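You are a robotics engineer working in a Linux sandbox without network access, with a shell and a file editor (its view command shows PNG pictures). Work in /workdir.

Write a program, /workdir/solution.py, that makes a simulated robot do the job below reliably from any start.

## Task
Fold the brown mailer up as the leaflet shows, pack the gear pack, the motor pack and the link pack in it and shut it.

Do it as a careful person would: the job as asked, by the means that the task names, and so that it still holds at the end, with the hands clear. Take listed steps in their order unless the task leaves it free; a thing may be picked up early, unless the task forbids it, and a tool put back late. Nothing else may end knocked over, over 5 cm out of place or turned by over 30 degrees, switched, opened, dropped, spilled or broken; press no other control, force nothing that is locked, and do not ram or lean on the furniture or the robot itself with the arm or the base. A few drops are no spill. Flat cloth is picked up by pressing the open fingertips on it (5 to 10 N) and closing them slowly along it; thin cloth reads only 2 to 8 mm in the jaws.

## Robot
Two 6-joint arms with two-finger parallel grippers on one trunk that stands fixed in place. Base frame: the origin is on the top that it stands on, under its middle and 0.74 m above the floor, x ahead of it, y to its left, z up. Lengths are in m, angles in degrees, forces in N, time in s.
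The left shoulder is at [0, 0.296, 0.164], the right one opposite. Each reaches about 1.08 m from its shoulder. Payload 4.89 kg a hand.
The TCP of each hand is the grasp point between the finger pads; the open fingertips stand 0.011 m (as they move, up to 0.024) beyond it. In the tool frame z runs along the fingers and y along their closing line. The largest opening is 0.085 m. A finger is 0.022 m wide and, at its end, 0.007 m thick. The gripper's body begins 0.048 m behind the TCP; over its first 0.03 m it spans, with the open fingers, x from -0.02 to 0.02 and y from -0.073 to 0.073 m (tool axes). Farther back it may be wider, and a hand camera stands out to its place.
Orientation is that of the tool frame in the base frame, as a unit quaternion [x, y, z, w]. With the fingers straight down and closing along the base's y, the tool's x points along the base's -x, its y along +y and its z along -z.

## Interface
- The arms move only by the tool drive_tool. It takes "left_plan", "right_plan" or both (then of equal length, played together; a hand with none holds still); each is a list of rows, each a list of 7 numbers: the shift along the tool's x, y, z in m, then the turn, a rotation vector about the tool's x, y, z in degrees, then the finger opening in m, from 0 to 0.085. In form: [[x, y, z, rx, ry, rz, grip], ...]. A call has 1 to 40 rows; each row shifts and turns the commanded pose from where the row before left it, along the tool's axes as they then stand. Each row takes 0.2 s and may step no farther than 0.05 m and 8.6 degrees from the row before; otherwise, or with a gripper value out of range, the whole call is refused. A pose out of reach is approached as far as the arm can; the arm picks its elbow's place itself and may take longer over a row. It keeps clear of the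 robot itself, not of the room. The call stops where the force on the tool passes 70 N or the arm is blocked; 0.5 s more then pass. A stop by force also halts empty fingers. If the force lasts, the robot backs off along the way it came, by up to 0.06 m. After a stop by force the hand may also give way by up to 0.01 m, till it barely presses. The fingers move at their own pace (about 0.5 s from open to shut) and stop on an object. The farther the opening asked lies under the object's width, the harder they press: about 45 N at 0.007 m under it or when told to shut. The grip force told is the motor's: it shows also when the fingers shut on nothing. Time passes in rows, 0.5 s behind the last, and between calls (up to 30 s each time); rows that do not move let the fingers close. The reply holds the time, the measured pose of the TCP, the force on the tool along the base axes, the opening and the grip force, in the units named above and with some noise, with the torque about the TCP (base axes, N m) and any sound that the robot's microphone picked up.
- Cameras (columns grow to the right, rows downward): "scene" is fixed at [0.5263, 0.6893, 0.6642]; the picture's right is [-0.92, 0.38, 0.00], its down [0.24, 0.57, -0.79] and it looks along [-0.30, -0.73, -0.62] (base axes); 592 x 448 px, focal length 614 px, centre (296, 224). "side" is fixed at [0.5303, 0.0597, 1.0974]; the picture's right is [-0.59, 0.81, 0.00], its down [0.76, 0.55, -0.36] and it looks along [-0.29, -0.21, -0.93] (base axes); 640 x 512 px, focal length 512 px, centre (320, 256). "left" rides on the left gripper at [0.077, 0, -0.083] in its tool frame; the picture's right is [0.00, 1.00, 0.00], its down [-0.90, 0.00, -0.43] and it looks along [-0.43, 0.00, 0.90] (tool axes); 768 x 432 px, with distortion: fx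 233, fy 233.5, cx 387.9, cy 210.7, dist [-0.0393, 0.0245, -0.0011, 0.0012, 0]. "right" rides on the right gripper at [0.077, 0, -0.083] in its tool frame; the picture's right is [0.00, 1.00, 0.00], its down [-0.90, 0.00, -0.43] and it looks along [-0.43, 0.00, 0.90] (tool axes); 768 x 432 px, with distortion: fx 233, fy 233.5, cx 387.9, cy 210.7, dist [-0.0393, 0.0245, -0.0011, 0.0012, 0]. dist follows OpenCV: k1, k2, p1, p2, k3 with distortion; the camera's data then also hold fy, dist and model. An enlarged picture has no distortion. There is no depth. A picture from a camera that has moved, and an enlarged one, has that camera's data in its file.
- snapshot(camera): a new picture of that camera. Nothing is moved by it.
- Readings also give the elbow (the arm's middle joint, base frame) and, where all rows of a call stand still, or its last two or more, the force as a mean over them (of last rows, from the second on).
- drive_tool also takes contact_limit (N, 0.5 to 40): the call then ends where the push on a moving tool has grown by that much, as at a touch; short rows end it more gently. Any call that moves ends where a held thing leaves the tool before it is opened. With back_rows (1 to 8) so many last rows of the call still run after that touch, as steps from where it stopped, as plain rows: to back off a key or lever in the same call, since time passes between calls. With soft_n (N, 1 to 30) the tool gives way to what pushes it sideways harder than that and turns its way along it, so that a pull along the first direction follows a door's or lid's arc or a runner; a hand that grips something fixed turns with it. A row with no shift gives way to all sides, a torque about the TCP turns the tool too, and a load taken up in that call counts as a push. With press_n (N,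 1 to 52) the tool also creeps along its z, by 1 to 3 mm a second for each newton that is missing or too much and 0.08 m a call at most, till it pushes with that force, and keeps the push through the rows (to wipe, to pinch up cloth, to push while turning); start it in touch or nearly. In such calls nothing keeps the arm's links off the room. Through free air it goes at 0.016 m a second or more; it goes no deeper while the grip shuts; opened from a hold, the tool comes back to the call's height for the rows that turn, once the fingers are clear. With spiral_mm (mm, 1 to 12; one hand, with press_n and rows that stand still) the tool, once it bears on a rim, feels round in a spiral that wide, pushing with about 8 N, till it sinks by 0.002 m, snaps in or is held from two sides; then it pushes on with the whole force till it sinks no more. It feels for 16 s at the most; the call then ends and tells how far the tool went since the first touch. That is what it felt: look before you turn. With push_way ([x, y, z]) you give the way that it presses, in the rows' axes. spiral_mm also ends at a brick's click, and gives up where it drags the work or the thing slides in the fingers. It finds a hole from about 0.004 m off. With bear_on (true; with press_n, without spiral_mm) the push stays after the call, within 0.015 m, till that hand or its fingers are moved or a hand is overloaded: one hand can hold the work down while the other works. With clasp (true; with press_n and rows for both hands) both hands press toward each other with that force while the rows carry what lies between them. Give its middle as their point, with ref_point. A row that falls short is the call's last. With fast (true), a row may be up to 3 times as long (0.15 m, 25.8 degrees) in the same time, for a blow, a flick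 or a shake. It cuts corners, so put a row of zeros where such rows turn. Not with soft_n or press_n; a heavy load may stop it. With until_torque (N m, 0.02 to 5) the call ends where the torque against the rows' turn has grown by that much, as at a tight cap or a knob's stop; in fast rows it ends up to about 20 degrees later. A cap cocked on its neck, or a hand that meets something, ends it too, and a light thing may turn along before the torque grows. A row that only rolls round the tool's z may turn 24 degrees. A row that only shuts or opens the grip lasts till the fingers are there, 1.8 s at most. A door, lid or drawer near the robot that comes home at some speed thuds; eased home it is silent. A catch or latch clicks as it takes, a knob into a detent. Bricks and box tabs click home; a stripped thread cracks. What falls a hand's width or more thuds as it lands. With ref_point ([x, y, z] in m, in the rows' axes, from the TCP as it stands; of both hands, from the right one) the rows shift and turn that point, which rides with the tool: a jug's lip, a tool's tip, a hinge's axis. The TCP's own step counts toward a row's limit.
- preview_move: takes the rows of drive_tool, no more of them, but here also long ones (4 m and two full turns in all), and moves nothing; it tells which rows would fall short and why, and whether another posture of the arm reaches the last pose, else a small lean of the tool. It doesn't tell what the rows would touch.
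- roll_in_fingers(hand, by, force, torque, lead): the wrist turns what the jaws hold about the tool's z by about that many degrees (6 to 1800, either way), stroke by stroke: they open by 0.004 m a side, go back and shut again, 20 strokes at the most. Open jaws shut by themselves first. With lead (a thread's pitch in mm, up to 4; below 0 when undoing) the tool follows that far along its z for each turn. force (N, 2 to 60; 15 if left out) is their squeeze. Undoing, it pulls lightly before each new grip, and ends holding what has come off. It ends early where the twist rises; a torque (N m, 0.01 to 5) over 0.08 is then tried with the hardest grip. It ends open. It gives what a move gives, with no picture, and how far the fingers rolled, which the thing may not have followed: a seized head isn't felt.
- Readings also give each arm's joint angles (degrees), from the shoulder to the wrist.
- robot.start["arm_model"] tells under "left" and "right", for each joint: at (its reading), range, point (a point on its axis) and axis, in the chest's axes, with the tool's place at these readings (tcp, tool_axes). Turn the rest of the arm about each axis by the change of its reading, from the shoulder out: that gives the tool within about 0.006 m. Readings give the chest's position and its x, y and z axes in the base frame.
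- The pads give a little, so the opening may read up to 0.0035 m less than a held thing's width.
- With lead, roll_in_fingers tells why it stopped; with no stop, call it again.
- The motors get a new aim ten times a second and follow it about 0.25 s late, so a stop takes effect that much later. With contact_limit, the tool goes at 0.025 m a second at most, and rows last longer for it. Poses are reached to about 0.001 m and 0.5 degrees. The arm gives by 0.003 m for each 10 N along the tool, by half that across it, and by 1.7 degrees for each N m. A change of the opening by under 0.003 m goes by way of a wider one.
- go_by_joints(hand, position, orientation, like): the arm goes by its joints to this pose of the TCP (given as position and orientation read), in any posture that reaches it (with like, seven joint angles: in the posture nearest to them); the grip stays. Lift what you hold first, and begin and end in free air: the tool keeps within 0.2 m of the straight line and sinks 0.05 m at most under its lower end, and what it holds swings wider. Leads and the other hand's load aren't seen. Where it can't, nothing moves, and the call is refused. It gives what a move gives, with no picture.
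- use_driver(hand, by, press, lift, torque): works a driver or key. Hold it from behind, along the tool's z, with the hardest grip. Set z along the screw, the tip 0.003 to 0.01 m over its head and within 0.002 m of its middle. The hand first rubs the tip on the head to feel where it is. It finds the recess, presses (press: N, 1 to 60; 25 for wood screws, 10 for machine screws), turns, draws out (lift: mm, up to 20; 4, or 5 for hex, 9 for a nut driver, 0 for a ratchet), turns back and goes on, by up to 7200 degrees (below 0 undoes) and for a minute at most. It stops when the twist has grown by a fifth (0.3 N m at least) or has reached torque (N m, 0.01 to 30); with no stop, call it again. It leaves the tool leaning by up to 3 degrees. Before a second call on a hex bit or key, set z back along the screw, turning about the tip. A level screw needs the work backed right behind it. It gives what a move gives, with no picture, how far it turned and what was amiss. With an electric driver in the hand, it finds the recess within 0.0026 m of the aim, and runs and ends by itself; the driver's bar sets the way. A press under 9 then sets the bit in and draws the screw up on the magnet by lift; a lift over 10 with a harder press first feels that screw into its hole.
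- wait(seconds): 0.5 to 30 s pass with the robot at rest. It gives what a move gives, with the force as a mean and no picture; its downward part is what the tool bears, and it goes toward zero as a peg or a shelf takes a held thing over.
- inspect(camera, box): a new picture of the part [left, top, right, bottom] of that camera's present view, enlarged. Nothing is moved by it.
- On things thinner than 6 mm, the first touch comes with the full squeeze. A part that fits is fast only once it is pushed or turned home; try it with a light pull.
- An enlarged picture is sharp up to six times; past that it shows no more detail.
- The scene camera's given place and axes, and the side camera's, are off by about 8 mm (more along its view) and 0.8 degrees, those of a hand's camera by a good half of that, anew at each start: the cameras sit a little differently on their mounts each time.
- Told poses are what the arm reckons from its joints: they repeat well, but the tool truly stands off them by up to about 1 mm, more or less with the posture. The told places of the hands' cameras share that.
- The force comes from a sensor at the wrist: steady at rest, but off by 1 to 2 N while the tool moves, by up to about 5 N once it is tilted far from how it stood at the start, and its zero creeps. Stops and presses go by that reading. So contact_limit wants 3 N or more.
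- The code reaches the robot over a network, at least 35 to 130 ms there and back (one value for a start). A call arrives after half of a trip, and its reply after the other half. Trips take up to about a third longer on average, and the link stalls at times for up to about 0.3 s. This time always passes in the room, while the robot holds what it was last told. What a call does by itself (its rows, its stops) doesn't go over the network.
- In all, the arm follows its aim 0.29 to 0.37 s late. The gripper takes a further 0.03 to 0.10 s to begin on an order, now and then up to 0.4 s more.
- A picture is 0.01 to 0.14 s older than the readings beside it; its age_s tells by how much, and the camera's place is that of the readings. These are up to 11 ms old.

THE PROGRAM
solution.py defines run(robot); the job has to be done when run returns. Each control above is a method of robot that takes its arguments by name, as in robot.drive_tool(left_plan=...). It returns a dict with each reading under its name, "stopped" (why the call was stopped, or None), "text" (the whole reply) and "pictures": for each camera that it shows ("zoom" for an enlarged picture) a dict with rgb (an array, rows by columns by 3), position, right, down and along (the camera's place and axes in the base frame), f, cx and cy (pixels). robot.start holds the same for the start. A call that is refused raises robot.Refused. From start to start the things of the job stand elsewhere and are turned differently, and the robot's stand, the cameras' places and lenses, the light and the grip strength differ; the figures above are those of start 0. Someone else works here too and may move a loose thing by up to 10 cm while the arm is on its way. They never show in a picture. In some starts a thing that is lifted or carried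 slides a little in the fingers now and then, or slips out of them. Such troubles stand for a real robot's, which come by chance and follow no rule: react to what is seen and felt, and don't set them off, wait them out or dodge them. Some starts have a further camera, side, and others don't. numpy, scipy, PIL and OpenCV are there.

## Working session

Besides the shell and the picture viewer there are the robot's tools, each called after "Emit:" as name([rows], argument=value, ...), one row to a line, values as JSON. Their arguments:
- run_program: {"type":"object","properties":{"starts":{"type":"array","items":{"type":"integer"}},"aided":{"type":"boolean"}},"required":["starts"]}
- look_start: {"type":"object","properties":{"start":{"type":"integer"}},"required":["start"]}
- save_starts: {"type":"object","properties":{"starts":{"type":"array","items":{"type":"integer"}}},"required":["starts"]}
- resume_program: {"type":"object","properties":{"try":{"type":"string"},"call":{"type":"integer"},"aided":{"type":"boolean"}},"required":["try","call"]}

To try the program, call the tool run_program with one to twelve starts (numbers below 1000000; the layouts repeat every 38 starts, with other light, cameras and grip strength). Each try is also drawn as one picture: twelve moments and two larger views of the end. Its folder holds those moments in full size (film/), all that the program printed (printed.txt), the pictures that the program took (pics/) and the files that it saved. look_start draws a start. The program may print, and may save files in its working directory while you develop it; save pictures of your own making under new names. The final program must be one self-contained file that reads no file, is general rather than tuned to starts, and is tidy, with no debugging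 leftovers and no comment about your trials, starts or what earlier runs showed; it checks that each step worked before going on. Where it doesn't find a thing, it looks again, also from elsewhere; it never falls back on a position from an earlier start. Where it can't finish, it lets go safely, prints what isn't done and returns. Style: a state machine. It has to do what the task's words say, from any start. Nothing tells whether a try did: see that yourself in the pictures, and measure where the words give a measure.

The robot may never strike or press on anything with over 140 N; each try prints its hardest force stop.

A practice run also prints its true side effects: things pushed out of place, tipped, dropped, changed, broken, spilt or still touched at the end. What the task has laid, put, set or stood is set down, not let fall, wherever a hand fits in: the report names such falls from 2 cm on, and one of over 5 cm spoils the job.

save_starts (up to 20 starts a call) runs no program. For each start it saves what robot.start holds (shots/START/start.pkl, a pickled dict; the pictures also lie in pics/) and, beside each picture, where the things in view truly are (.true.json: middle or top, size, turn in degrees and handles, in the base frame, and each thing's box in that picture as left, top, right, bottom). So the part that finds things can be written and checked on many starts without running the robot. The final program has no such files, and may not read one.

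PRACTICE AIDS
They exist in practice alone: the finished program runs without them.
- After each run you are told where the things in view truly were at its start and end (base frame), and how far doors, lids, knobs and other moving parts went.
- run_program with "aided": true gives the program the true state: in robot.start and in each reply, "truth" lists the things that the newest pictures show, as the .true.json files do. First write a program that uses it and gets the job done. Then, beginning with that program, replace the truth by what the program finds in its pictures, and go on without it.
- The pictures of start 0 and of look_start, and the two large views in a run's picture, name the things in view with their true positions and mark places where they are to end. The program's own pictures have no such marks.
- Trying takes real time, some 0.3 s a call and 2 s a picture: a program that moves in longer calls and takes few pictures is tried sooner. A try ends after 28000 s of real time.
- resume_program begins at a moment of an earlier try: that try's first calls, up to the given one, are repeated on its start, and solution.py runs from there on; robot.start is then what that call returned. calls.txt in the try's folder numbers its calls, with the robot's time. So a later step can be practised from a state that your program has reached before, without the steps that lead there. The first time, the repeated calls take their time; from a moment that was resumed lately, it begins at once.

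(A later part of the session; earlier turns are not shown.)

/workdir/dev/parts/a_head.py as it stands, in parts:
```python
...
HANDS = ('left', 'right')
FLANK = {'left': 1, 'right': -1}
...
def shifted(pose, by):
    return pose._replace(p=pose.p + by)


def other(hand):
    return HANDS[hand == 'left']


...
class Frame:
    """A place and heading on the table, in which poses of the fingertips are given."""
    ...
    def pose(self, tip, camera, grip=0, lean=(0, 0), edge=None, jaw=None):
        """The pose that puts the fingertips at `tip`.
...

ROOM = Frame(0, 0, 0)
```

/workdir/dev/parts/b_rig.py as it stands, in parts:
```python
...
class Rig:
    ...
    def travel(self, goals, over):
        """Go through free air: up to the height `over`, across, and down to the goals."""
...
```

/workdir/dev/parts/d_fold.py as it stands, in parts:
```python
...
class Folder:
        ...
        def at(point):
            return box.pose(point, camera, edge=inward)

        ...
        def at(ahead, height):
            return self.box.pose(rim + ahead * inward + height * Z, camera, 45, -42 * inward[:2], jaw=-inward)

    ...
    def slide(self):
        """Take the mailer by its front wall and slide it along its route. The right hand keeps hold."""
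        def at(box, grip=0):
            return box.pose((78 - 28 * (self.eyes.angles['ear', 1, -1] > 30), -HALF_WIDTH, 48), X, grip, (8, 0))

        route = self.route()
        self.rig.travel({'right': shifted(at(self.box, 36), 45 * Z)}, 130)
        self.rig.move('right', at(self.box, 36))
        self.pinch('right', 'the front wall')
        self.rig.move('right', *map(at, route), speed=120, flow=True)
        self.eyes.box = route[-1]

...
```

```bash
cd /workdir && cat dev/parts/e_lid.py dev/parts/f_packs.py; cat dev/aid.py dev/lj.py dev/build dev/p
```

```text
# ---------------------------------------------------------------- the lid

class Closer(Folder):
    """The strokes that shut the mailer. Here the lid's angle is 0 upright and 90 level."""

    @property
    def hinge(self):
        wall = self.eyes.angles['wall', 1]
        return vec(0, HALF_WIDTH + DEPTH * cos(wall), CARD / 2 + DEPTH * sin(wall))

    @property
    def lid(self):
        return self.eyes.angles['wall', 1] + self.eyes.angles['lid'] - 90

    def raise_lid(self, side):
        """Take the lid by a wing and stand it upright."""
        rig, box, hand = self.rig, self.box, self.hand(side)

        def at(angle, grip, back=0):
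            pose = box.pose(self.hinge + (side * 128, 0, 78), Z, grip, (side * 55, 0))
            return box.swung(shifted(pose, -back * pose.R[:, 2]), self.hinge, angle)

        rig.travel({hand: at(self.lid, 70, 75)}, 190)
        rig.move(hand, at(self.lid, 70))
        self.pinch(hand, 'the wing')
        rig.move(hand, *[at(angle, 0) for angle in np.linspace(self.lid, 22, 9)], flow=True, rest=10)
        rig.move(hand, at(10, 0), at(0, 0), at(0, 40), at(0, 40, 70))

    def on_tuck(self, side, lean, lid, tuck, reach, grip):
        """The pose with the fingers astride the tuck flap, their tips `reach` from its crease."""
        crease = self.hinge + LID_LENGTH * Z
        pose = self.box.pose(crease + (side * 15, 0, reach), side * X, grip, (side * lean, 0))
        return self.box.swung(self.box.swung(pose, crease, tuck), self.hinge, lid)

    def hold_lid(self, side, lean=0, reach=10):
        """Reach down over the tuck flap, pinch it and hold the lid upright by it."""
        rig, hand, at = self.rig, self.hand(side), partial(self.on_tuck, side, lean)
        rig.travel({hand: at(self.lid, 0, 92, 85)}, 320)
        rig.move(hand, at(self.lid, 0, 42, 85))
        rig.move(hand, at(self.lid, 0, 38, 14), at(self.lid, 0, reach, 14), at(0, 0, reach, 14), speed=60)
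        self.pinch(hand, 'the tuck flap')

    def fold_wing(self, side):
        rig, box, hand = self.rig, self.box, self.hand(side)

        def at(angle, radius=50):
            point = self.hinge + (side * (97 + radius * cos(angle)), -radius * sin(angle), 82)
            pose = box.pose(point, -Y, 0, (side * 42, np.interp(angle, (0, 160), (18, -22))))
            face = box.R @ (side * sin(angle), cos(angle), 0)
            return shifted(pose, face * (1.5 + np.abs(face @ pose.R) @ (11, 7, 0)))

        rig.travel({hand: at(-25, 100)}, 190)
        rig.move(hand, at(-25))
        rig.move(hand, *map(at, np.linspace(-20, 162, 20)), speed=70, flow=True, rest=self.SETTING_ROWS)
        rig.move(hand, *map(at, np.linspace(155, 70, 8)), at(55, 100), flow=True)

    def back_stop(self, side):
        """Set a fingertip behind the back wall, so that the mailer cannot dodge the other hand."""
        rig, hand = self.rig, self.hand(side)

        def at(x, y, z):
            return self.box.pose((side * x, y, z), side * X, 0, (0, 75), edge=-Y)

        rig.move(hand, self.box.pose((side * 230, 120, 150), vec(side, -1, 0), 0, (side * 20, 35)), at(170, 110, 70),
                 speed=250, turn=90, fast=True, flow=True)
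        rig.move(hand, at(0, 95, 60), speed=200)
        rig.move(hand, at(0, self.hinge[1] + 2, 60), speed=30)

    def leave_back(self, side):
        """Bring a hand that lies nearly level out from behind the mailer."""
        rig, box, hand = self.rig, self.box, self.hand(side)
        rig.take_stock(hand)
        x, y, z = box.tip(rig.aim[hand])
        clear = shifted(rig.aim[hand], box.R @ (0, max(40, 130 - y + 70 * (self.lid < -20)), 0))
        rig.move(hand, clear, shifted(clear, box.R @ (side * 250 - x, 0, 0)), speed=200)
        rig.move(hand, box.pose((side * 280, 150, 110), side * X, 0, (0, 35)), speed=300, turn=100, fast=True)

    def fold_tuck(self, side):
        """Turn the tuck flap down. It keeps enough spring to hold the lid shut."""
        rig, hand, at = self.rig, self.hand(side), partial(self.on_tuck, side, 20)
        self.hold_lid(side, 20, 36)
        rig.move(hand, *[at(-0.36 * tuck, tuck, 36, 0) for tuck in np.linspace(8, 116, 12)], flow=True, rest=8)
        rig.move(hand, *[at(72 - tuck, tuck, 36, 0) for tuck in np.linspace(108, 64, 7)], flow=True)
        rig.move(hand, at(8, 64, 36, 30), at(8, 64, 85, 30))

    def shut(self, side):
        """One finger pushes the lid down while the other steers the tuck flap in behind the front wall."""
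        rig, box, hand = self.rig, self.box, self.hand(side)

        def on_lid(lid, reach=92):
            return self.hinge + rot(X, lid) @ (0, 1.5, reach)

        def pushing(lid, tilt, grip, reach=92):
            return box.pose(on_lid(lid, reach), side * X, grip, (0, tilt), jaw=Y)

        def astride(lid, tuck, reach):
            span = self.hinge + rot(X, lid) @ (LID_LENGTH * Z + rot(X, tuck) @ (0, 1.5, reach)) - on_lid(lid)
            return pushing(lid, bearing(-span[1], span[2]), np.linalg.norm(span))

        rig.travel({hand: pushing(-22, 42, 74)}, 290)
        rig.move(hand, pushing(-5, 42, 74), astride(16, 64, 42), astride(26, 76, 42), astride(35, 90, 40),
                 astride(42, 105, 38), astride(50, 116, 34), astride(60, 119, 30), astride(68, 114, 26),
                 astride(74, 104, 20), speed=35, flow=True)
        rig.move(hand, *[pushing(lid, 0, 44, 98) for lid in (78, 82, 86, 90.5)], speed=30, flow=True,
                 rest=self.SETTING_ROWS)
        self.let_go(hand)


# ---------------------------------------------------------------- the packs

class Grasp(namedtuple('Grasp', 'hand camera tilt width')):
    """A hold on a pack. `camera` is in the pack's frame, and the wrist leans toward it by `tilt`."""

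    def pose(self, place):
        return place.pose((0, 0, 2 + 11 * abs(sin(self.tilt))), self.camera, self.width, self.tilt * self.camera[:2])

    def hover(self, place):
        pose = self.pose(place)
        return shifted(pose, 35 * Z - 60 * pose.R[:, 2])._replace(grip=85)

    def fingers(self, place):
        """The points on the table that the open fingers reach out to."""
        return place.to_base([along * self.camera + finger * (self.width / 2 + 20) * np.cross(Z, self.camera)
                              for along in (-14, 14) for finger in SIGNS])

    @property
    def fits_in(self):
        """Whether the hand can go into the mailer with this hold."""
        return abs(self.tilt) <= 20 and self.camera[0] != 0


class Clearance:
    """How far points on the table are from the nearest of some solids."""

    def __init__(self, solids):
        free = np.ones((600, 600), np.uint8)
        for solid in solids:
            cv2.fillConvexPoly(free, cv2.convexHull(self.cells(solid)), 0)
        self.gap = 3 * cv2.distanceTransform(free, cv2.DIST_L2, 5)

    @staticmethod
    def cells(points):
        return np.clip(points[:, :2] / 3 + 300.5, 0, 599).astype(np.int32)

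    def __call__(self, points):
        return self.gap[tuple(self.cells(points).T[::-1])].min()


class Packer:
    """Picks packs up and sets them down, on the table or in the mailer."""

    CARRY_HEIGHT = 135
    # The outer packs lie this far from the mailer's middle: inside the wings, with finger room beside the third.
    BERTHS = {'gear': 58.5, 'link': -62}

    def __init__(self, rig, eyes):
        self.rig, self.eyes = rig, eyes
        self.held = None
        self.rests = {hand: ROOM.pose((390, FLANK[hand] * 420, 260), -X, 85) for hand in HANDS}
        self.resting = {hand: arm.links(arm.inverse(self.rests[hand])) for hand, arm in rig.arms.items()}

    def reaches(self, grasp, place):
        arm, hover, joints = self.rig.arms[grasp.hand], grasp.hover(place), None
        for pose in (grasp.pose(place), hover, shifted(hover, max(self.CARRY_HEIGHT - hover.p[2], 0) * Z)):
            joints = arm.inverse(pose, joints)
            if arm.room(joints) < arm.ROOM:
                return False
            links = arm.links(joints)
            if links[8][0][2] < 40 or min(segment_gap(a, b) for a in links[2:]
                                          for b in self.resting[other(grasp.hand)]) < arm.ROOM:
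                return False
        return True

    def neighbours(self, name):
        return [place.to_base(block(PACKS[pack])) for pack, place in self.eyes.packs.items() if place and pack != name]

    def grasps(self, name, place):
        """The holds that reach a pack, the more upright ones and those of the nearer hand first."""
        length, width, _ = PACKS[name]
        holds = [Grasp(hand, sign * camera, tilt, across) for camera, across in ((X, width), (Y, length))
                 for hand, sign, tilt in product(HANDS, SIGNS, range(-60, 61, 10)) if across < 75]
        holds.sort(key=lambda hold: abs(hold.tilt + 2) + 45 * (hold.width > width)
                   + 25 * (FLANK[hold.hand] * place.origin[1] < 0))
        free = Clearance(self.neighbours(name) + [self.eyes.box.to_base(panel) for panel in mailer_shape(self.eyes.angles)
                                                  if panel[:, 2].max() > 8])
        return (hold for hold in holds if free(hold.fingers(place)) > 0 and self.reaches(hold, place))

    def parking(self, name, place, solids):
        """A hold on a pack, and a place for it on the table that is clear of the solids."""
        free, corners = Clearance(solids + self.neighbours(name)), block(PACKS[name])
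        spots = [Frame(x, y, yaw) for x, y, _ in grid((150, min(self.eyes.edge, 460) - 30), (-450, 451), 25)
                 for yaw in range(0, 360, 45)]
        spots = [spot for spot in spots if free(spot.to_base(corners)) > 24
                 and np.all(np.abs(spot.to_base(corners)[:, :2]) < (min(self.eyes.edge, 460) - 15, 480))]
        spots.sort(key=lambda spot: np.linalg.norm(spot.origin - place.origin) / 3
                   - min(np.hypot(spot.origin[0] - 60, abs(spot.origin[1]) - 420), 330)
                   - min(free(spot.to_base(corners)), 50))
        for grasp in self.grasps(name, place):
            for spot in [spot for spot in spots if free(grasp.fingers(spot)) > 6][:60]:
                if self.reaches(grasp, spot):
                    return grasp, spot
        raise Trouble(f'there is no way to move the {name} pack')

    def approach(self, name, grasp):
        """Look at a pack from close by; False if it no longer lies where it was."""
        rig, eyes, before = self.rig, self.eyes, self.eyes.packs[name]
        rig.travel({other(grasp.hand): self.rests[other(grasp.hand)]}, 200)
        rig.travel({grasp.hand: grasp.hover(before)}, self.CARRY_HEIGHT)
        place = eyes.packs[name] = find_pack(eyes.look(grasp.hand), name, eyes.table())
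        return bool(place) and np.linalg.norm(place.origin - before.origin) < 12 and abs(self.align(name, before)) < 10

    def align(self, name, before):
        """Give a pack's frame the heading that is nearer to an earlier one; how far it has turned since."""
        place = self.eyes.packs[name]
        turn = wrap(place.yaw - before.yaw, 180)
        self.eyes.packs[name] = Frame(*place.origin[:2], before.yaw + turn)
        return turn

    def pick(self, name, grasp):
        rig, hand, place = self.rig, grasp.hand, self.eyes.packs[name]
        pose = grasp.pose(place)._replace(grip=min(grasp.width + 20, 85))
        self.eyes.packs[name] = None
        rig.move(hand, blend(pose, grasp.hover(place), 0.3)._replace(grip=pose.grip), speed=150)
        blocked = rig.move(hand, pose, speed=25, contact_limit=8)
        if not blocked:
            rig.move(hand, pose._replace(grip=grasp.width - 7), rest=1)
        if blocked or abs(rig.pose(hand).grip - grasp.width + 1) > 3.5:
            rig.move(hand, rig.aim[hand]._replace(grip=pose.grip), grasp.hover(place)._replace(grip=pose.grip))
            raise Trouble(f'the fingers did not close on the {name} pack')
        self.held = grasp, place
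        rig.loaded.add(hand)
        rig.move(hand, shifted(rig.aim[hand], 12 * Z), grasp.hover(place)._replace(grip=rig.aim[hand].grip))

    def set_down(self, pose, clear):
        """Lower the pack till it touches, and open the fingers by `clear` on each side."""
        rig, grasp = self.rig, self.held[0]
        hand, pose = grasp.hand, pose._replace(grip=rig.aim[grasp.hand].grip)
        rig.move(hand, shifted(pose, 26 * Z), speed=70)
        if rig.pose(hand).grip < grasp.width - 4.5:
            raise Trouble('the pack has slipped out of the fingers')
        rig.move(hand, shifted(pose, -2 * Z), speed=15, contact_limit=4)
        rig.loaded.clear()
        self.held = None
        rig.move(hand, shifted(rig.aim[hand], 0.5 * Z)._replace(grip=min(grasp.width + 2 * clear, 85)), rest=1)

    def put(self, spot):
        rig, grasp = self.rig, self.held[0]
        hand, hover = grasp.hand, grasp.hover(spot)
        rig.travel({hand: hover._replace(grip=rig.aim[hand].grip)}, self.CARRY_HEIGHT)
        self.set_down(grasp.pose(spot), 7)
        rig.move(hand, shifted(rig.aim[hand], 12 * Z), hover._replace(grip=rig.aim[hand].grip))

    def stow(self, x):
        """Lay the pack across the mailer. Near a side wall the hand leans inward to clear that."""
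        rig, box, grasp = self.rig, self.eyes.box, self.held[0]
        hand, side = grasp.hand, np.sign(x) * (abs(x) > 30)
        pose = shifted(grasp._replace(camera=-Y).pose(box), box.R @ (x, 5, CARD))
        pose = box.swung(pose, (x - side * grasp.width / 2, 0, CARD), -17 * side, Y)
        rig.travel({hand: shifted(pose, 95 * Z)._replace(grip=rig.aim[hand].grip)}, self.CARRY_HEIGHT)
        self.set_down(pose, 4 if side else 3)
        rig.move(hand, shifted(rig.aim[hand], 110 * Z))


np.set_printoptions(precision=1,suppress=True,linewidth=220)
class Spy:
    """dev wrapper: keeps truth, logs every call"""
    def __init__(s,robot,log=True):
        s.r=robot; s.start=robot.start; s.Refused=robot.Refused; s.T={}; s.log=log; s.n=0; s.shown={}; s.note(robot.start); s.after=None
    def note(s,r):
        for t in r.get('truth') or []: s.T[t['name'].replace('brown mailer ','')]=t
        return r
    def frame(s,n='brown mailer'):
        m=s.T[n]; return Frame(m['centre'][0]*1000,m['centre'][1]*1000,m['yaw'])
    def state(s):
        out=[]
        for n,t in s.T.items():
            if 'now' in t:
                if abs(t['now']-s.shown.get(n,0))>0.7: s.shown[n]=t['now']; out.append(''.join(w[0] for w in n.split()).upper()+f"={t['now']:.0f}")
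            elif 'tilt' in t and n.endswith(('mailer','pack')):
                k=(*[round(c*1000) for c in t['centre']],round(t['yaw']),t['tilt'])
                if k!=s.shown.get(n): s.shown[n]=k; out.append(n[:5]+str(k).replace(' ',''))
        return ' '.join(out)
    def drive_tool(s,**k):
        r=s.note(s.r.drive_tool(**k)); s.n+=1
        if s.log:
            import sys
            f=sys._getframe(1)
            while f.f_code.co_name in('_send','drive','move','travel','press'): f=f.f_back
            B=s.frame() if 'brown mailer' in s.T else Frame(0,0,0); txt=''
            for h in HANDS:
                if h+'_plan' in k:
                    P=Pose(np.array(r[h+'_position'])*1000,Rotation.from_quat(r[h+'_orientation']).as_matrix(),r[h+'_width']*1000)
                    txt+=f" {h[0].upper()}({','.join('%.1f'%v for v in B.tip(P))}) F({','.join('%.0f'%v for v in np.array(r[h+'_ft_force'])@B.R)}) w{P.grip:.0f}"
            st=r['stopped'] or ''; st='TOUCH' if 'as much as' in st else st[:90]
            snd=' '.join(l for l in r['text'].split('\n') if re.search('click|thud|sound|hear|crack',l))[-100:]
            print(f"{s.n} {r['t']:.0f}s {f.f_code.co_name}{txt} {st} {snd} | {s.state()}")
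        if s.after: s.after()
        return r
    def __getattr__(s,n):
        def f(**k):
            s.n+=1; return s.note(getattr(s.r,n)(**k))
        return f
def quiet(): print(' '*2600)
import pickle,base64,zlib
def tname(k):
    if k in('lid','tuck'): return {'lid':'lid','tuck':'tuck flap'}[k]
    if k[0]=='wall': return ('back' if k[1]>0 else 'front')+' wall'
    return ('right ' if k[1]>0 else 'left ')+{'outer':'outer wall','ridge':'wall top','inner':'inner wall','wing':'lid wing','ear':('back' if k[-1]>0 else 'front')+' ear'}[k[0]]
def fr(f): return f and (float(f.origin[0]),float(f.origin[1]),float(f.yaw))
def eyes_state(e): return dict(cams={n:([float(x) for x in c.white],[float(x) for x in c.mount]) for n,c in e.cameras.items()},box=fr(e.box),edge=float(e.edge),angles={k:float(v) for k,v in e.angles.items()},packs={k:fr(v) for k,v in e.packs.items()})
def set_eyes(e,d):
    for n,(w,m) in d['cams'].items(): e.cameras[n].white=np.array(w); e.cameras[n].mount=np.array(m)
    e.box=d['box'] and Frame(*d['box']); e.edge=d['edge']; e.angles=dict(d['angles']); e.packs={k:v and Frame(*v) for k,v in d['packs'].items()}
class Halt(BaseException): pass
def dev_run(robot,memo=None,until=None,on_state=None,spy=None,save=True,prep=None):
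    spy=spy or Spy(robot); job=Job(spy); e=job.eyes; LOG={'states':[],'looks':[],'watch':[]}
    def dump():
        if save: pickle.dump(LOG,open('log.pkl','wb'))
    look,watch=e.look,e.watch
    def look2(*names):
        v=look(*names)
        for n in names: LOG['looks'].append((n,tuple(job.rig.pose(n)) if n in HANDS else None,{k:{a:b for a,b in t.items() if a in('centre','yaw','tilt','now')} for k,t in spy.T.items()},eyes_state(e)))
        return v
    def watch2(*cr,**k):
        LOG['watch'].append((len(LOG['looks']),eyes_state(e),cr,k))
        try: watch(*cr,**k)
        finally:
            out=f'   SEE ({e.box.origin[0]:.0f},{e.box.origin[1]:.0f},{e.box.yaw:.1f}) q={getattr(OutlineFit,"last",0):.2f}'
            if 'brown mailer' in spy.T: B=spy.frame(); d=B.to_local(e.box.origin); out+=f' err({d[0]:.1f},{d[1]:.1f},{wrap(e.box.yaw-B.yaw):.1f})'
            for n,a in e.angles.items():
                if n!='floor':
                    t=spy.T.get(tname(n),{}).get('now')
                    if (abs(a-t)>3 if t is not None else abs(a-LOG['watch'][-1][1]['angles'][n])>4) or n in [c[0] for c in cr]: out+=' '+''.join(w[0] for w in tname(n).split()).upper()+f'={a:.0f}'+(f'/{t:.0f}' if t is not None else '')
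            print(out)
    e.look,e.watch=look2,watch2
    if not hasattr(OutlineFit,'last'):
        init=OutlineFit.__init__; OutlineFit.last=0
        def init2(s,*a,**k): init(s,*a,**k); OutlineFit.last=s.share
        OutlineFit.__init__=init2
    for st,(step,nxt) in list(job.states.items()):
        def step2(st=st,step=step):
            m=dict(state=st.name,call=spy.n+(memo['call'] if memo else 0),eyes=eyes_state(e),grips={h:float(job.rig.aim[h].grip) for h in HANDS}); LOG['states'].append(m); dump()
            print('==',st.name,m['call'])
            if on_state: on_state(m)
            if st.name==until: raise Halt
            return step()
        job.states[st]=step2,nxt
    if prep: prep(job,spy)
    try:
        if memo:
            set_eyes(e,memo['eyes'])
            for h in HANDS: job.rig.aim[h]=job.rig.aim[h]._replace(grip=memo['grips'][h])
            e.views=e.look(*HANDS); job.run(State[memo['state']])
        else: job.run()
    except Halt: pass
    finally: dump()
    spy.shown={}; print('END',spy.state())
    return job
"""local job: lj.py start [from-state|-] [until-state] ; states cached in /tmp/js"""
import sys,os,pickle; sys.path.insert(0,'/workdir/dev')
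from loc import *
start=int(sys.argv[1]); a=sys.argv[2] if len(sys.argv)>2 else '-'; b=sys.argv[3] if len(sys.argv)>3 else None
os.makedirs('/tmp/js',exist_ok=True)
s=Sim(start,edge=float(os.environ.get('EDGE',.364 if start==33 else .9 if start==16 else .464))); memo=None
if a!='-': s.load(f'/tmp/js/{start}_{a}.sim'); memo=pickle.load(open(f'/tmp/js/{start}_{a}.memo','rb'))
spy=Spy(s); spy.after=s.report
seen={a}
def on_state(m):
    if m['state'] not in seen: seen.add(m['state']); s.save(f"/tmp/js/{start}_{m['state']}.sim"); pickle.dump(m,open(f"/tmp/js/{start}_{m['state']}.memo",'wb'))
if os.environ.get('FILM'): s.film_dt=float(os.environ['FILM']); s.view=eval(os.environ.get('VIEW','(35,30)'))
try: dev_run(s,memo,b,on_state,spy,save=False)
finally: s.sheet()
#!/bin/bash
# dev/build [experiment file]: without one, the final program
cd /workdir
if [ -n "$1" ]; then cat dev/parts/[a-h]_*.py dev/aid.py "$1" > solution.py; else cat dev/parts/*.py > solution.py; fi
python3 -m py_compile solution.py && wc -l solution.py; rm -rf __pycache__
#!/bin/bash
d=$(ls -d /workdir/runs/*/ | tail -${1:-1}); for x in $d; do echo "== $x"; sed 's/ *$//' $x/printed.txt | cut -c1-${W:-420} | grep -v '^$'; done
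```

```bash
cd /workdir && cat dev/loc.py; cat dev/vis.py; wc dev/sim.py; grep -n "def \|^class" dev/sim.py
```

```text
"""local harness"""
import sys,glob; sys.path.insert(0,'/workdir/dev')
import sim as S
from sim import Sim,things
for _f in sorted(glob.glob('/workdir/dev/parts/[a-h]_*.py')): exec(compile(open(_f).read(),_f,'exec'),globals())
exec(open('/workdir/dev/aid.py').read(),globals())
def resume(f,log=True,start=6,edge=.43,**k):
    s=Sim(start,edge=edge,**k); s.load(f); spy=Spy(s,log); rig=Rig(spy); F=Closer(rig); F.box=spy.frame()
    for h in HANDS: rig.aim[h]=rig.aim[h]._replace(grip=s.g[h]*1000)
    if log: spy.after=s.report
    return s,spy,rig,F
import mujoco
class Geo:
    """static clearance queries in the planning model"""
    def __init__(g,box):
        g.s=s=Sim(6,place=(box.origin[0]/1000,box.origin[1]/1000,box.yaw),edge=.49); s.nopacks(); g.rig=Rig(s); g.box=box
        g.hg={h:[i for i in range(s.m.ngeom) if s.m.geom(i).name.split()[0]==h and s.m.geom_contype[i]>1] for h in HANDS}
    def card(g,**A):
        for n,a in A.items():
            for k,m in enumerate(g.s.names):
                if m.replace(' ','_').endswith(n): g.s.d.qpos[g.s.qa[k]]=np.radians(a)
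    def hand(g,h,P):
        d=g.s.d; d.joint(h).qpos[:3]=P.p/1000; d.joint(h).qpos[3:]=Rotation.from_matrix(P.R).as_quat(scalar_first=True); q=S.g2q(P.grip/1000)
        for k in 'ab': d.joint(h+k+'1').qpos[0]=q; d.joint(h+k+'2').qpos[0]=-q
    def cloud(g,i):
        if not hasattr(g,'cl'): list(g.s.faces()); g.cl={}
        if i not in g.cl:
            v,f,_=g.s.hull[i]; P=[]
            for t in f:
                n=int(max(np.linalg.norm(v[t]-v[np.roll(t,1)],axis=1))/.006)+1
                P+=[(a*v[t[0]]+b*v[t[1]]+(n-a-b)*v[t[2]])/n for a in range(n+1) for b in range(n+1-a)]
            P=np.array(P); _,k=np.unique(np.round(P/.004),axis=0,return_index=True); g.cl[i]=np.vstack([v,P[k]])
        return g.cl[i]
    def gap(g,h,names,skip=()):
        s=g.s; mujoco.mj_kinematics(s.m,s.d); best=(60,'')
        ids=[i for i in g.hg[h] if s.m.geom(i).name.split()[1][:3] not in skip]
        P=np.vstack([g.cloud(i)@s.d.geom_xmat[i].reshape(3,3).T+s.d.geom_xpos[i] for i in ids])*1000; who=np.concatenate([[i]*len(g.cloud(i)) for i in ids])
        for n in names:
            if n=='table': d=P[:,2]; w=who
            else:
                p=[p for p in S.PAN if p[0]==n][0]; B=s.d.body(n); L=(P-B.xpos*1000)@B.xmat.reshape(3,3)+(*(p[2] or (0,0)),0); V=np.array(p[4],float)
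                k=(np.abs(L[:,2])<25)&(L[:,:2]>V.min(0)-25).all(1)&(L[:,:2]<V.max(0)+25).all(1); L=L[k]; w=who[k]
                if not len(L): continue
                E=np.roll(V,-1,0)-V; N=np.c_[E[:,1],-E[:,0]]/np.linalg.norm(E,axis=1)[:,None]; N*=np.sign(((V-V.mean(0))*N).sum(1))[:,None]
                o=np.maximum((L[:,:2]@N.T-(V*N).sum(1)).max(1),0); d=np.hypot(o,np.maximum(np.abs(L[:,2])-1.5,0))
            k=d.argmin(); best=min(best,(round(float(d[k]),1),s.m.geom(w[k]).name.split()[1]+'|'+n))
        return best
    def arms(g,poses):
        q={h:g.rig.arms[h].inverse(P) for h,P in poses.items()}
        r=min(g.rig.arms[h].room(q[h]) for h in q)
        if len(q)==2 and r>-99: r=min(r,min(segment_gap(a,b) for a in g.rig.arms['left'].links(q['left'])[4:] for b in g.rig.arms['right'].links(q['right'])[4:]))
        return r
"""offline vision harness"""
import sys,glob,json,pickle; sys.path.insert(0,'/workdir/dev')
for _f in sorted(glob.glob('/workdir/dev/parts/[a-h]_*.py')): exec(compile(open(_f).read(),_f,'exec'),globals())
np.set_printoptions(precision=2,suppress=True,linewidth=220)
def things(s):
    th={}
    for f in glob.glob(f'/workdir/shots/{s%38}/pics/*.true.json'):
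        for t in json.load(open(f))['things']: th[t['name']]=t
    return th
def tframe(t): return Frame(t['centre'][0]*1000,t['centre'][1]*1000,t['yaw'])
def pic(f):
    d=json.load(open(f[:-4]+'.json')); d['rgb']=cv2.imread(f)[...,::-1].copy(); d['name']=f[:-4].split('_')[-1]; d['file']=f; return d
def pics(run): return [pic(f) for f in sorted(glob.glob(f'/workdir/runs/{run}/pics/*.png')) if '/000_' not in f]
def hand_pose(p,grip=85):
    A=np.array([p['right'],p['down'],p['along']]).T; T=np.array([(0,1,0),(-.9026,0,-.4305),(-.4305,0,.9026)]).T; R=A@T.T
    return Pose(np.array(p['position'])*1000-R@(77,0,-83),R,grip)
def mkviews(ps,cams,grip=85):
    out=[]
    for p in ps:
        v=View(p,cams.setdefault(p['name'],Camera()),hand_pose(p,grip) if p['name'] in HANDS else None); v.rgb=p['rgb']; out.append(v)
    return out
def overlay(v,solids,match=None,k=1):
    im=cv2.resize(v.rgb[...,::-1].copy(),None,fx=k,fy=k,interpolation=cv2.INTER_CUBIC)
    h=cv2.resize(v.hidden.astype(np.uint8),None,fx=k,fy=k)>0; im[h]=im[h]*0.7+(60,0,40)
    for s in solids:
        P=np.vstack([np.linspace(a,b,6) for a,b in zip(s,np.roll(s,-1,0))]); cv2.polylines(im,[np.rint((np.clip(v.project(P),-3e3,3e3)+.5)*k*8-4).astype(np.int32)],True,(0,255,0),1,cv2.LINE_AA,3)
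    if match is not None:
        for e in match[2]: cv2.circle(im,tuple(np.rint((e+.5)*k-.5).astype(int)),1,(0,0,255),-1)
    return im
def sheet(ims,cols=2,f='/tmp/a.png'):
    ims=list(ims); ims+=[ims[0]*0]*(-len(ims)%cols); cv2.imwrite(f,np.vstack([np.hstack(ims[i:i+cols]) for i in range(0,len(ims),cols)]))
  287  1365 21756 dev/sim.py
5:def rect(x0,x1,y0,y1): return [(x0,y0),(x1,y0),(x1,y1),(x0,y1)]
6:def panels():
23:def build(th,hp,mu=0.6,edge=0.47,muf=0.7):
26:    def body(p,par):
67:def f3(v): return ' '.join(f'{x:.6g}' for x in v)
68:def g2q(w): return np.radians(40.06)-np.arcsin((0.037-(0.0854-w)/2)/0.0575)
69:def q2g(q): return 0.0854-2*(0.037-0.0575*np.sin(np.radians(40.06)-q))
70:class Arm:
71:    def __init__(s,m):
75:    def fk(s,q):
81:    def ik(s,p,R,q=None,n=12):
88:    def caps(s,q):
92:def segd(a,b,c,d):
97:def clearance(caps):
113:def things(s):
118:class Refused(Exception): pass
119:class Sim:
121:    def __init__(s,start=6,mu=0.6,edge=0.47,place=None,muf=0.7):
134:    def save(s,f): pickle.dump((s.d.qpos,s.d.qvel,s.d.ctrl,s.d.time,s.m.qpos_spring,s.m.jnt_stiffness,s.hi,s.lo,s.cmd,s.g,s.gq,s.bear,s.lock,{h:a.q for h,a in s.arm.items()}),open(f,'wb'))
135:    def load(s,f):
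139:    def pose(s,h): return s.d.xpos[s.bid[h]].copy(),s.d.xmat[s.bid[h]].reshape(3,3).copy()
140:    def tick(s):
155:    def watch(s):
163:    def arms(s,hs):
179:    def report(s):
183:    def drive_tool(s,left_plan=None,right_plan=None,contact_limit=None,press_n=None,push_way=None,bear_on=False,fast=False):
221:    def wait(s,seconds):
224:    def snapshot(s,camera):
237:    def reply(s,stop=None):
247:    def faces(s):
258:    def render(s,az,el,W=400,Hh=320,scale=800,at=(0,.03,.07)):
274:    def shot(s,tag='',view=None):
276:    def sheet(s,f='/tmp/s.png',cols=4,most=16):
281:    def preset(s,**A):
286:    def nopacks(s):
```

```bash
cd /workdir && python3 - <<'E'
import re
f='dev/parts/d_fold.py'; s=open(f).read()
s=s.replace("""        self.rig.travel({'right': shifted(at(self.box, 36), 45 * Z)}, 130)
""","""        self.rig.travel({'left': rest_pose('left')}, 200)
        self.rig.travel({'right': shifted(at(self.box, 36), 45 * Z)}, 130)
""")
open(f,'w').write(s)
f='dev/parts/a_head.py'; s=open(f).read()
s=s.replace("""ROOM = Frame(0, 0, 0)

""","""ROOM = Frame(0, 0, 0)


def rest_pose(hand):
    \"\"\"Where a hand waits, out of the other's way.\"\"\"
    return ROOM.pose((390, FLANK[hand] * 420, 260), -X, 85)

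""")
open(f,'w').write(s)
f='dev/parts/f_packs.py'; s=open(f).read()
s=s.replace("""        self.rests = {hand: ROOM.pose((390, FLANK[hand] * 420, 260), -X, 85) for hand in HANDS}
""","").replace("self.rests[hand]","rest_pose(hand)").replace("self.rests[other(grasp.hand)]","rest_pose(other(grasp.hand))")
open(f,'w').write(s)
E
time python3 dev/lj.py 6 BACK_WALL 2>&1 | grep -E "==|SEE|Trouble|WARN|Error|END|File" | cut -c1-220
```

```text
== BACK_WALL 45
   SEE (326,-0,270.0) q=0.97 err(0.1,0.9,0.2) FW=87/91 L=-2/-5
        pk 32.6 22.6 left pada|base 4.3, left padb|base 4.3   WARN {'right w2-table': -20}
        pk 32.6 8.6 left pada|base 4.4, left padb|base 4.5, right folla|tuck flap 0.7, right pada|lid 3.7, right pada|back wall 3.7   WARN {'right w2-table': -6}
   SEE (325,0,269.4) q=0.87 err(-0.4,0.4,-0.1) BW=92/92 L=-49/-48 RBE=2/-48 LBE=0/-48
== RIGHT_EARS 66
   SEE (322,1,267.9) q=0.85 err(0.3,0.2,-0.0) RBE=84/88 RFE=85/88 LBE=1/-49
== LEFT_EARS 83
   SEE (322,1,267.9) q=0.90 err(0.0,0.2,-0.0) RBE=83/88 LBE=84/85 LFE=85/88
== LEFT_OUTER 100
   SEE (321,-1,267.9) q=0.83 err(-0.3,0.0,0.1) RBE=81/88 LFE=85/89 LOW=44/46 LWT=9/3 LIW=26/25
== RIGHT_OUTER 127
        pk 32.4 6.2 left pada|right outer wall 8.1, left padb|right outer wall 8.1   WARN {'right cam-sh': 22}
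        pk 32.4 6.1 left pada|right outer wall 8.1, left padb|right outer wall 8.1, right padb|right inner wall 0.4   WARN {'right cam-sh': 19}
   SEE (321,1,267.9) q=0.76 err(-0.0,0.1,0.0) RBE=81/88 RFE=85/88 ROW=44/46 RWT=9/3 RIW=25/25 LFE=85/88 LWT=10/3
== RIGHT_INNER 154
   SEE (322,0,267.7) q=0.79 err(0.4,-0.1,-0.0) RBE=85/90 RFE=85/90 ROW=90/90 LFE=85/88 LOW=43/46 LWT=10/3
== LEFT_INNER 175
   SEE (323,0,267.9) q=0.72 err(-0.0,0.0,0.0) RBE=84/90 RFE=84/90 LBE=85/90 LFE=85/90 LOW=90/90
== GEAR 195
   SEE (323,0,267.9) q=0.73 err(-0.1,-0.1,-0.0) RBE=84/90 RFE=84/90 LBE=84/90 LFE=84/90
== LINK 223
   SEE (323,1,267.8) q=0.73 err(-0.0,-0.0,0.0) RBE=83/90 RFE=84/90 LBE=84/90 LFE=84/90
== MOTOR 238
   SEE (323,1,267.8) q=0.73 err(0.0,-0.1,0.0) RBE=83/90 RFE=84/90 LBE=83/90 LFE=83/90
== RIGHT_WING 253
   SEE (325,-1,269.5) q=0.73 err(-0.1,-0.1,-0.0) L=12/8 RBE=84/90 RFE=84/90 RLW=-5/0 LBE=84/90 LFE=83/90 LLW=-5/0
   SEE (345,6,269.3) q=0.76 err(-0.0,-0.1,0.1) BW=95/91 L=-1/8 RBE=86/90 RFE=84/90 RLW=91/86 LBE=86/90 LFE=83/90
== LEFT_WING 274
   SEE (360,-0,269.4) q=0.77 err(-0.0,-0.2,0.1) BW=99/91 L=-9/8 RFE=83/90 RLW=91/86 LFE=84/90 LLW=92/86
== SHUT 287
   SEE (346,-0,269.7) q=0.76 err(-0.0,0.3,-0.0) L=85/90 TF=81/90 RBE=84/90 RFE=83/90 RLW=91/88 LBE=84/90 LFE=83/90 LLW=92/88
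Trouble with tucking the lid in: the lid stands at only 85 degrees
   SEE (346,-0,269.7) q=0.77 err(-0.0,0.1,-0.0) L=86/89 TF=83/90 RBE=84/90 RFE=83/90 RLW=91/88 LBE=84/90 LFE=83/90 LLW=92/88
== SHUT 313
   SEE (346,-0,269.7) q=0.72 err(0.0,0.2,-0.0) L=92/89 TF=90/90 RBE=83/90 RFE=83/90 RLW=91/88 LBE=84/90 LFE=82/90 LLW=92/88
END brown(346,0,2,-90,0) gear (328,-63,11,0,0) motor(324,-1,12,0,0) link (319,58,11,180,0) FW=90 BW=91 L=89 TF=90 LFE=90 LBE=90 LOW=90 LWT=90 LIW=90 LLW=88 RFE=90 RBE=90 ROW=90 RWT=90 RIW=90 RLW=88
real	1m9.854s
user	1m8.392s
sys	0m1.130s
```

```bash
cd /workdir && ls runs; grep -h -o "[LR]BE=[-0-9]*" runs/018_start34/printed.txt | head -20 | tr '\n' ' '; echo; sed -n 119,133p dev/sim.py; sed -n 155,246p dev/sim.py
```

```text
003_start16
004_start6
005_start6
006_start6
007_start6
008_start6
009_start6
010_start6
011_start6
012_start19
012_start34
013_start19
013_start32
013_start34
014_start19
014_start32
014_start34
015_start19
016_start19
017_start19
018_start19
018_start32
018_start34
019_start34
020_start34
021_start34
022_start34
023_start34
024_start0
024_start14
024_start16
024_start18
024_start22
024_start23
024_start33
024_start7
RBE=-78 LBE=-78 RBE=-42 LBE=-42 RBE=149 RBE=86 LBE=149 LBE=86 LBE=92 LBE=86 RBE=92 RBE=86 RBE=90 LBE=88 LBE=88 LBE=88 
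class Sim:
    Refused=Refused
    def __init__(s,start=6,mu=0.6,edge=0.47,place=None,muf=0.7):
        st=pickle.load(open(f'/workdir/shots/{start}/start.pkl','rb')); th=things(start)
        if place: th['brown mailer'].update(centre=[*place[:2],.002],yaw=place[2])
        s.H=('left','right'); s.th=th
        s.cmd={h:(np.array(st[h+'_position']),Rot.from_quat(st[h+'_orientation']).as_matrix()) for h in s.H}
        s.m=mujoco.MjModel.from_xml_string(build(th,s.cmd,mu,edge,muf)); s.d=mujoco.MjData(s.m); mujoco.mj_forward(s.m,s.d)
        s.arm={h:Arm(st['arm_model'][h]) for h in s.H}; s.model=st['arm_model']
        s.names=[p[0] for p in PAN[1:]]; s.qa=np.array([s.m.joint(n).qposadr[0] for n in s.names]); s.hi=np.zeros(len(s.qa)); s.lo=s.hi.copy()
        s.bid={h:s.m.body(h).id for h in s.H}; s.va={h:s.m.joint(h).dofadr[0] for h in s.H}
        for h in s.H: s.m.dof_damping[s.va[h]:s.va[h]+6]=[300]*3+[2.5]*3
        s.g={h:.085 for h in s.H}; s.gq={h:.085 for h in s.H}; s.F={h:np.zeros(3) for h in s.H}; s.M={h:np.zeros(3) for h in s.H}; s.bear={h:False for h in s.H}
        s.lock={}; s.frames=[]; s.warn={}; s.touch={}; s.peak={h:0 for h in s.H}; s.film_dt=None; s.next_film=0; s.view=(35,30); s.qr={h:[s.arm[h].q.copy(),s.arm[h].q.copy()] for h in s.H}
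        s.start=s.reply()
    def watch(s):
        f=np.zeros(6)
        for i in range(s.d.ncon):
            c=s.d.contact[i]; a,b=s.m.geom(c.geom1).name,s.m.geom(c.geom2).name
            if s.m.geom_contype[c.geom1]>1 or s.m.geom_contype[c.geom2]>1:
                mujoco.mj_contactForce(s.m,s.d,i,f); k=(a+'|'+b) if s.m.geom_contype[c.geom1]>1 else (b+'|'+a); s.touch[k]=max(s.touch.get(k,0),round(float(f[0]),1))
        for h in s.H: s.peak[h]=max(s.peak[h],round(float(np.linalg.norm(s.F[h])),1))
        if s.film_dt and s.d.time>=s.next_film: s.next_film=s.d.time+s.film_dt; s.shot(f'{s.d.time:.1f}')
    def arms(s,hs):
        for h in hs:
            a=s.arm[h]; q,e=a.ik(*s.cmd[h])
            if np.abs(q-a.q).max()>30: s.warn[h+' jump']=round(np.abs(q-a.q).max())
            a.q=q; s.qr[h]=[np.minimum(q,s.qr[h][0]),np.maximum(q,s.qr[h][1])]
            if e>1e-3: s.warn[h+' reach']=round(e,3)
            for j in range(6):
                if not a.rng[j,0]<q[j]<a.rng[j,1]: s.warn[f'{h} q{j}']=round(q[j])
        d,n=clearance({h:s.arm[h].caps(s.arm[h].q) for h in s.H})
        if d<0.025: s.warn[n]=min(s.warn.get(n,99),round(d*1000))
        pts=np.array([s.d.body(p[0]).xpos+s.d.body(p[0]).xmat.reshape(3,3)@[(x-p[2][0])/1000,(y-p[2][1])/1000,0] for p in PAN if 'lid' in p[0] or 'tuck' in p[0] for x,y in p[4]+[np.mean(p[4],0)]])
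        for h in hs:
            for n,(a,b,r) in s.arm[h].caps(s.arm[h].q).items():
                if n in('fore','w1','w2','w3'):
                    t=np.clip((pts-a)@(b-a)/((b-a)@(b-a)),0,1); d=np.linalg.norm(pts-a-t[:,None]*(b-a),axis=1).min()-r
                    if d<.01: s.warn[f'{h} {n}-lid']=min(s.warn.get(f'{h} {n}-lid',99),round(d*1000))
    def report(s):
        t=', '.join(f'{k} {v}' for k,v in s.touch.items() if v>0.3)
        if t or s.warn: print('        pk',*s.peak.values(),t,'  WARN' if s.warn else '',s.warn or '')
        s.touch={}; s.warn={}; s.peak={h:0 for h in s.H}
    def drive_tool(s,left_plan=None,right_plan=None,contact_limit=None,press_n=None,push_way=None,bear_on=False,fast=False):
        pl={h:np.array(p,float) for h,p in(('left',left_plan),('right',right_plan)) if p is not None}; n=len(next(iter(pl.values()))); s.sound=None; stop=None
        for h,p in pl.items():
            k=3 if fast else 1
            if len(p)!=n or n>40 or np.linalg.norm(p[:,:3],axis=1).max()>.05*k or np.linalg.norm(p[:,3:6],axis=1).max()>8.6*k or p[:,6].min()<0 or p[:,6].max()>.085: raise Refused('rows')
        for h in s.H:
            if h in pl and not s.bear[h]: continue
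            if h in pl: s.bear[h]=False
            if not s.bear[h] and np.linalg.norm(s.pose(h)[0]-s.cmd[h][0])>.002: s.cmd[h]=s.pose(h)
        F0={h:s.F[h].copy() for h in pl}
        for i in range(n):
            c0=dict(s.cmd); T=0.2; off={h:np.zeros(3) for h in pl}
            if contact_limit: T=max(T,max(np.linalg.norm(p[i,:3]) for p in pl.values())/.025)
            for h in pl:
                if not np.abs(pl[h][i,:6]).max()>1e-9: T=max(T,abs(pl[h][i,6]-s.g[h])/.17)
                s.g[h]=pl[h][i,6]
            N=int(round(T/.005)); dR={h:Rot.from_rotvec(np.outer(np.arange(1,N+1)/N,pl[h][i,3:6]),degrees=True).as_matrix() for h in pl}
            for j in range(N):
                for h in pl:
                    p,R=c0[h]
                    if press_n:
                        w=R@np.array(push_way if push_way is not None else [0,0,1.]); w/=np.linalg.norm(w); off[h]+=w*.005*np.clip(.001*(press_n+s.F[h]@w),-.02,.02)
                    s.cmd[h]=(p+R@pl[h][i,:3]*(j+1)/N+off[h],R@dR[h][j])
                s.tick()
                if j%10==0: s.watch()
                if contact_limit and any(np.linalg.norm(s.F[h]-F0[h])>contact_limit and np.abs(pl[h][i,:6]).max()>0 for h in pl) and (i or j>12): stop=f'stopped in row {i+1}: the force on the tool changed by as much as was asked'
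                if any(np.linalg.norm(s.F[h])>70 for h in pl) and j>12: stop=f'stopped in row {i+1}: force'
                if stop: break
            s.arms(pl); s.rows=getattr(s,'rows',0)+1
            if stop:
                for h in pl: s.cmd[h]=s.pose(h)
                break
        if bear_on:
            for h in pl: s.bear[h]=True
        for j in range(100):
            s.tick()
            if j%10==0: s.watch()
        return s.reply(stop)
    def wait(s,seconds):
        for j in range(int(min(seconds,1)/.005)): s.tick()
        return s.reply()
    def snapshot(s,camera):
        p,R=s.pose(camera); o=p+R@(.077,0,-.083); A=np.array([(0,1,0),(-.9026,0,-.4305),(-.4305,0,.9026)])@R.T
        im=np.zeros((864,1536,3),np.uint8); im[:]=(150,143,133)
        u,v=np.meshgrid((np.arange(1536)+.5-768)/466,(np.arange(864)+.5-432)/466); D=[u*A[0,k]+v*A[1,k]+A[2,k] for k in range(3)]; t=-o[2]/np.minimum(D[2],-1e-6)
        im[(o[0]+t*D[0]<s.m.geom_pos[0][0]+.5)&(abs(o[1]+t*D[1])<.7)]=160
        items=[]
        for g,V,f,n in s.faces():
            nm=s.m.geom(g).name; c=(V-o)@A.T
            if c[:,2].min()<.012: continue
            col={'gear':(45,75,130),'moto':(160,68,58),'link':(185,90,105)}.get(nm[:4],(25,25,25) if s.m.geom_contype[g]>1 else (136,109,80))
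            items.append((9 if nm=='base' else np.linalg.norm(c.mean(0))+(.3 if nm in('front wall','back wall') else 0),c,col))
        for _,c,col in sorted(items,key=lambda i:-i[0]): cv2.fillConvexPoly(im,cv2.convexHull(np.rint(8*(c[:,:2]/c[:,2:]*466+(767.5,431.5))).astype(np.int32)),col,shift=3)
        r=s.reply(); r['pictures']={camera:dict(rgb=cv2.resize(im,(768,432),interpolation=cv2.INTER_AREA),position=o+R@(.003,-.004,.002),right=A[0],down=A[1],along=A[2],f=233,cx=384,cy=216)}; return r
    def reply(s,stop=None):
        r={'arm_model':s.model,'chest position':[0,0,.1642],'stopped':stop,'t':round(s.d.time,1),'pictures':{},'text':'chest axes '+(getattr(s,'sound',None) or '')}
        for h in s.H:
            p,R=s.pose(h); w=q2g(s.d.joint(h+'a1').qpos[0])
            r.update({h+'_joint angles':np.insert(s.arm[h].q,2,0),h+'_position':p,h+'_orientation':Rot.from_matrix(R).as_quat(),h+'_ft_force':s.F[h].copy(),h+'_ft_torque':s.M[h].copy(),h+'_width':w,h+'_grip_force':45. if w-s.g[h]>.002 or s.g[h]==0 else 0.})
        T=[]
        for n,b in(('brown mailer','base'),('gear pack',)*2,('motor pack',)*2,('link pack',)*2):
            B=s.d.body(b); R=B.xmat.reshape(3,3); T.append({'name':n,'centre':[round(float(x),4) for x in B.xpos],'size':s.th[n]['size'],'yaw':round(float(np.degrees(np.arctan2(R[1,0],R[0,0]))),1),'tilt':round(float(np.degrees(np.arccos(min(1,R[2,2])))))})
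        for n,a in zip(s.names,s.qa): T.append({'name':'brown mailer '+n,'now':round(float(np.degrees(s.d.qpos[a])),1),'pivot':list(s.d.body(n).xpos)})
        r['truth']=T; return r
```

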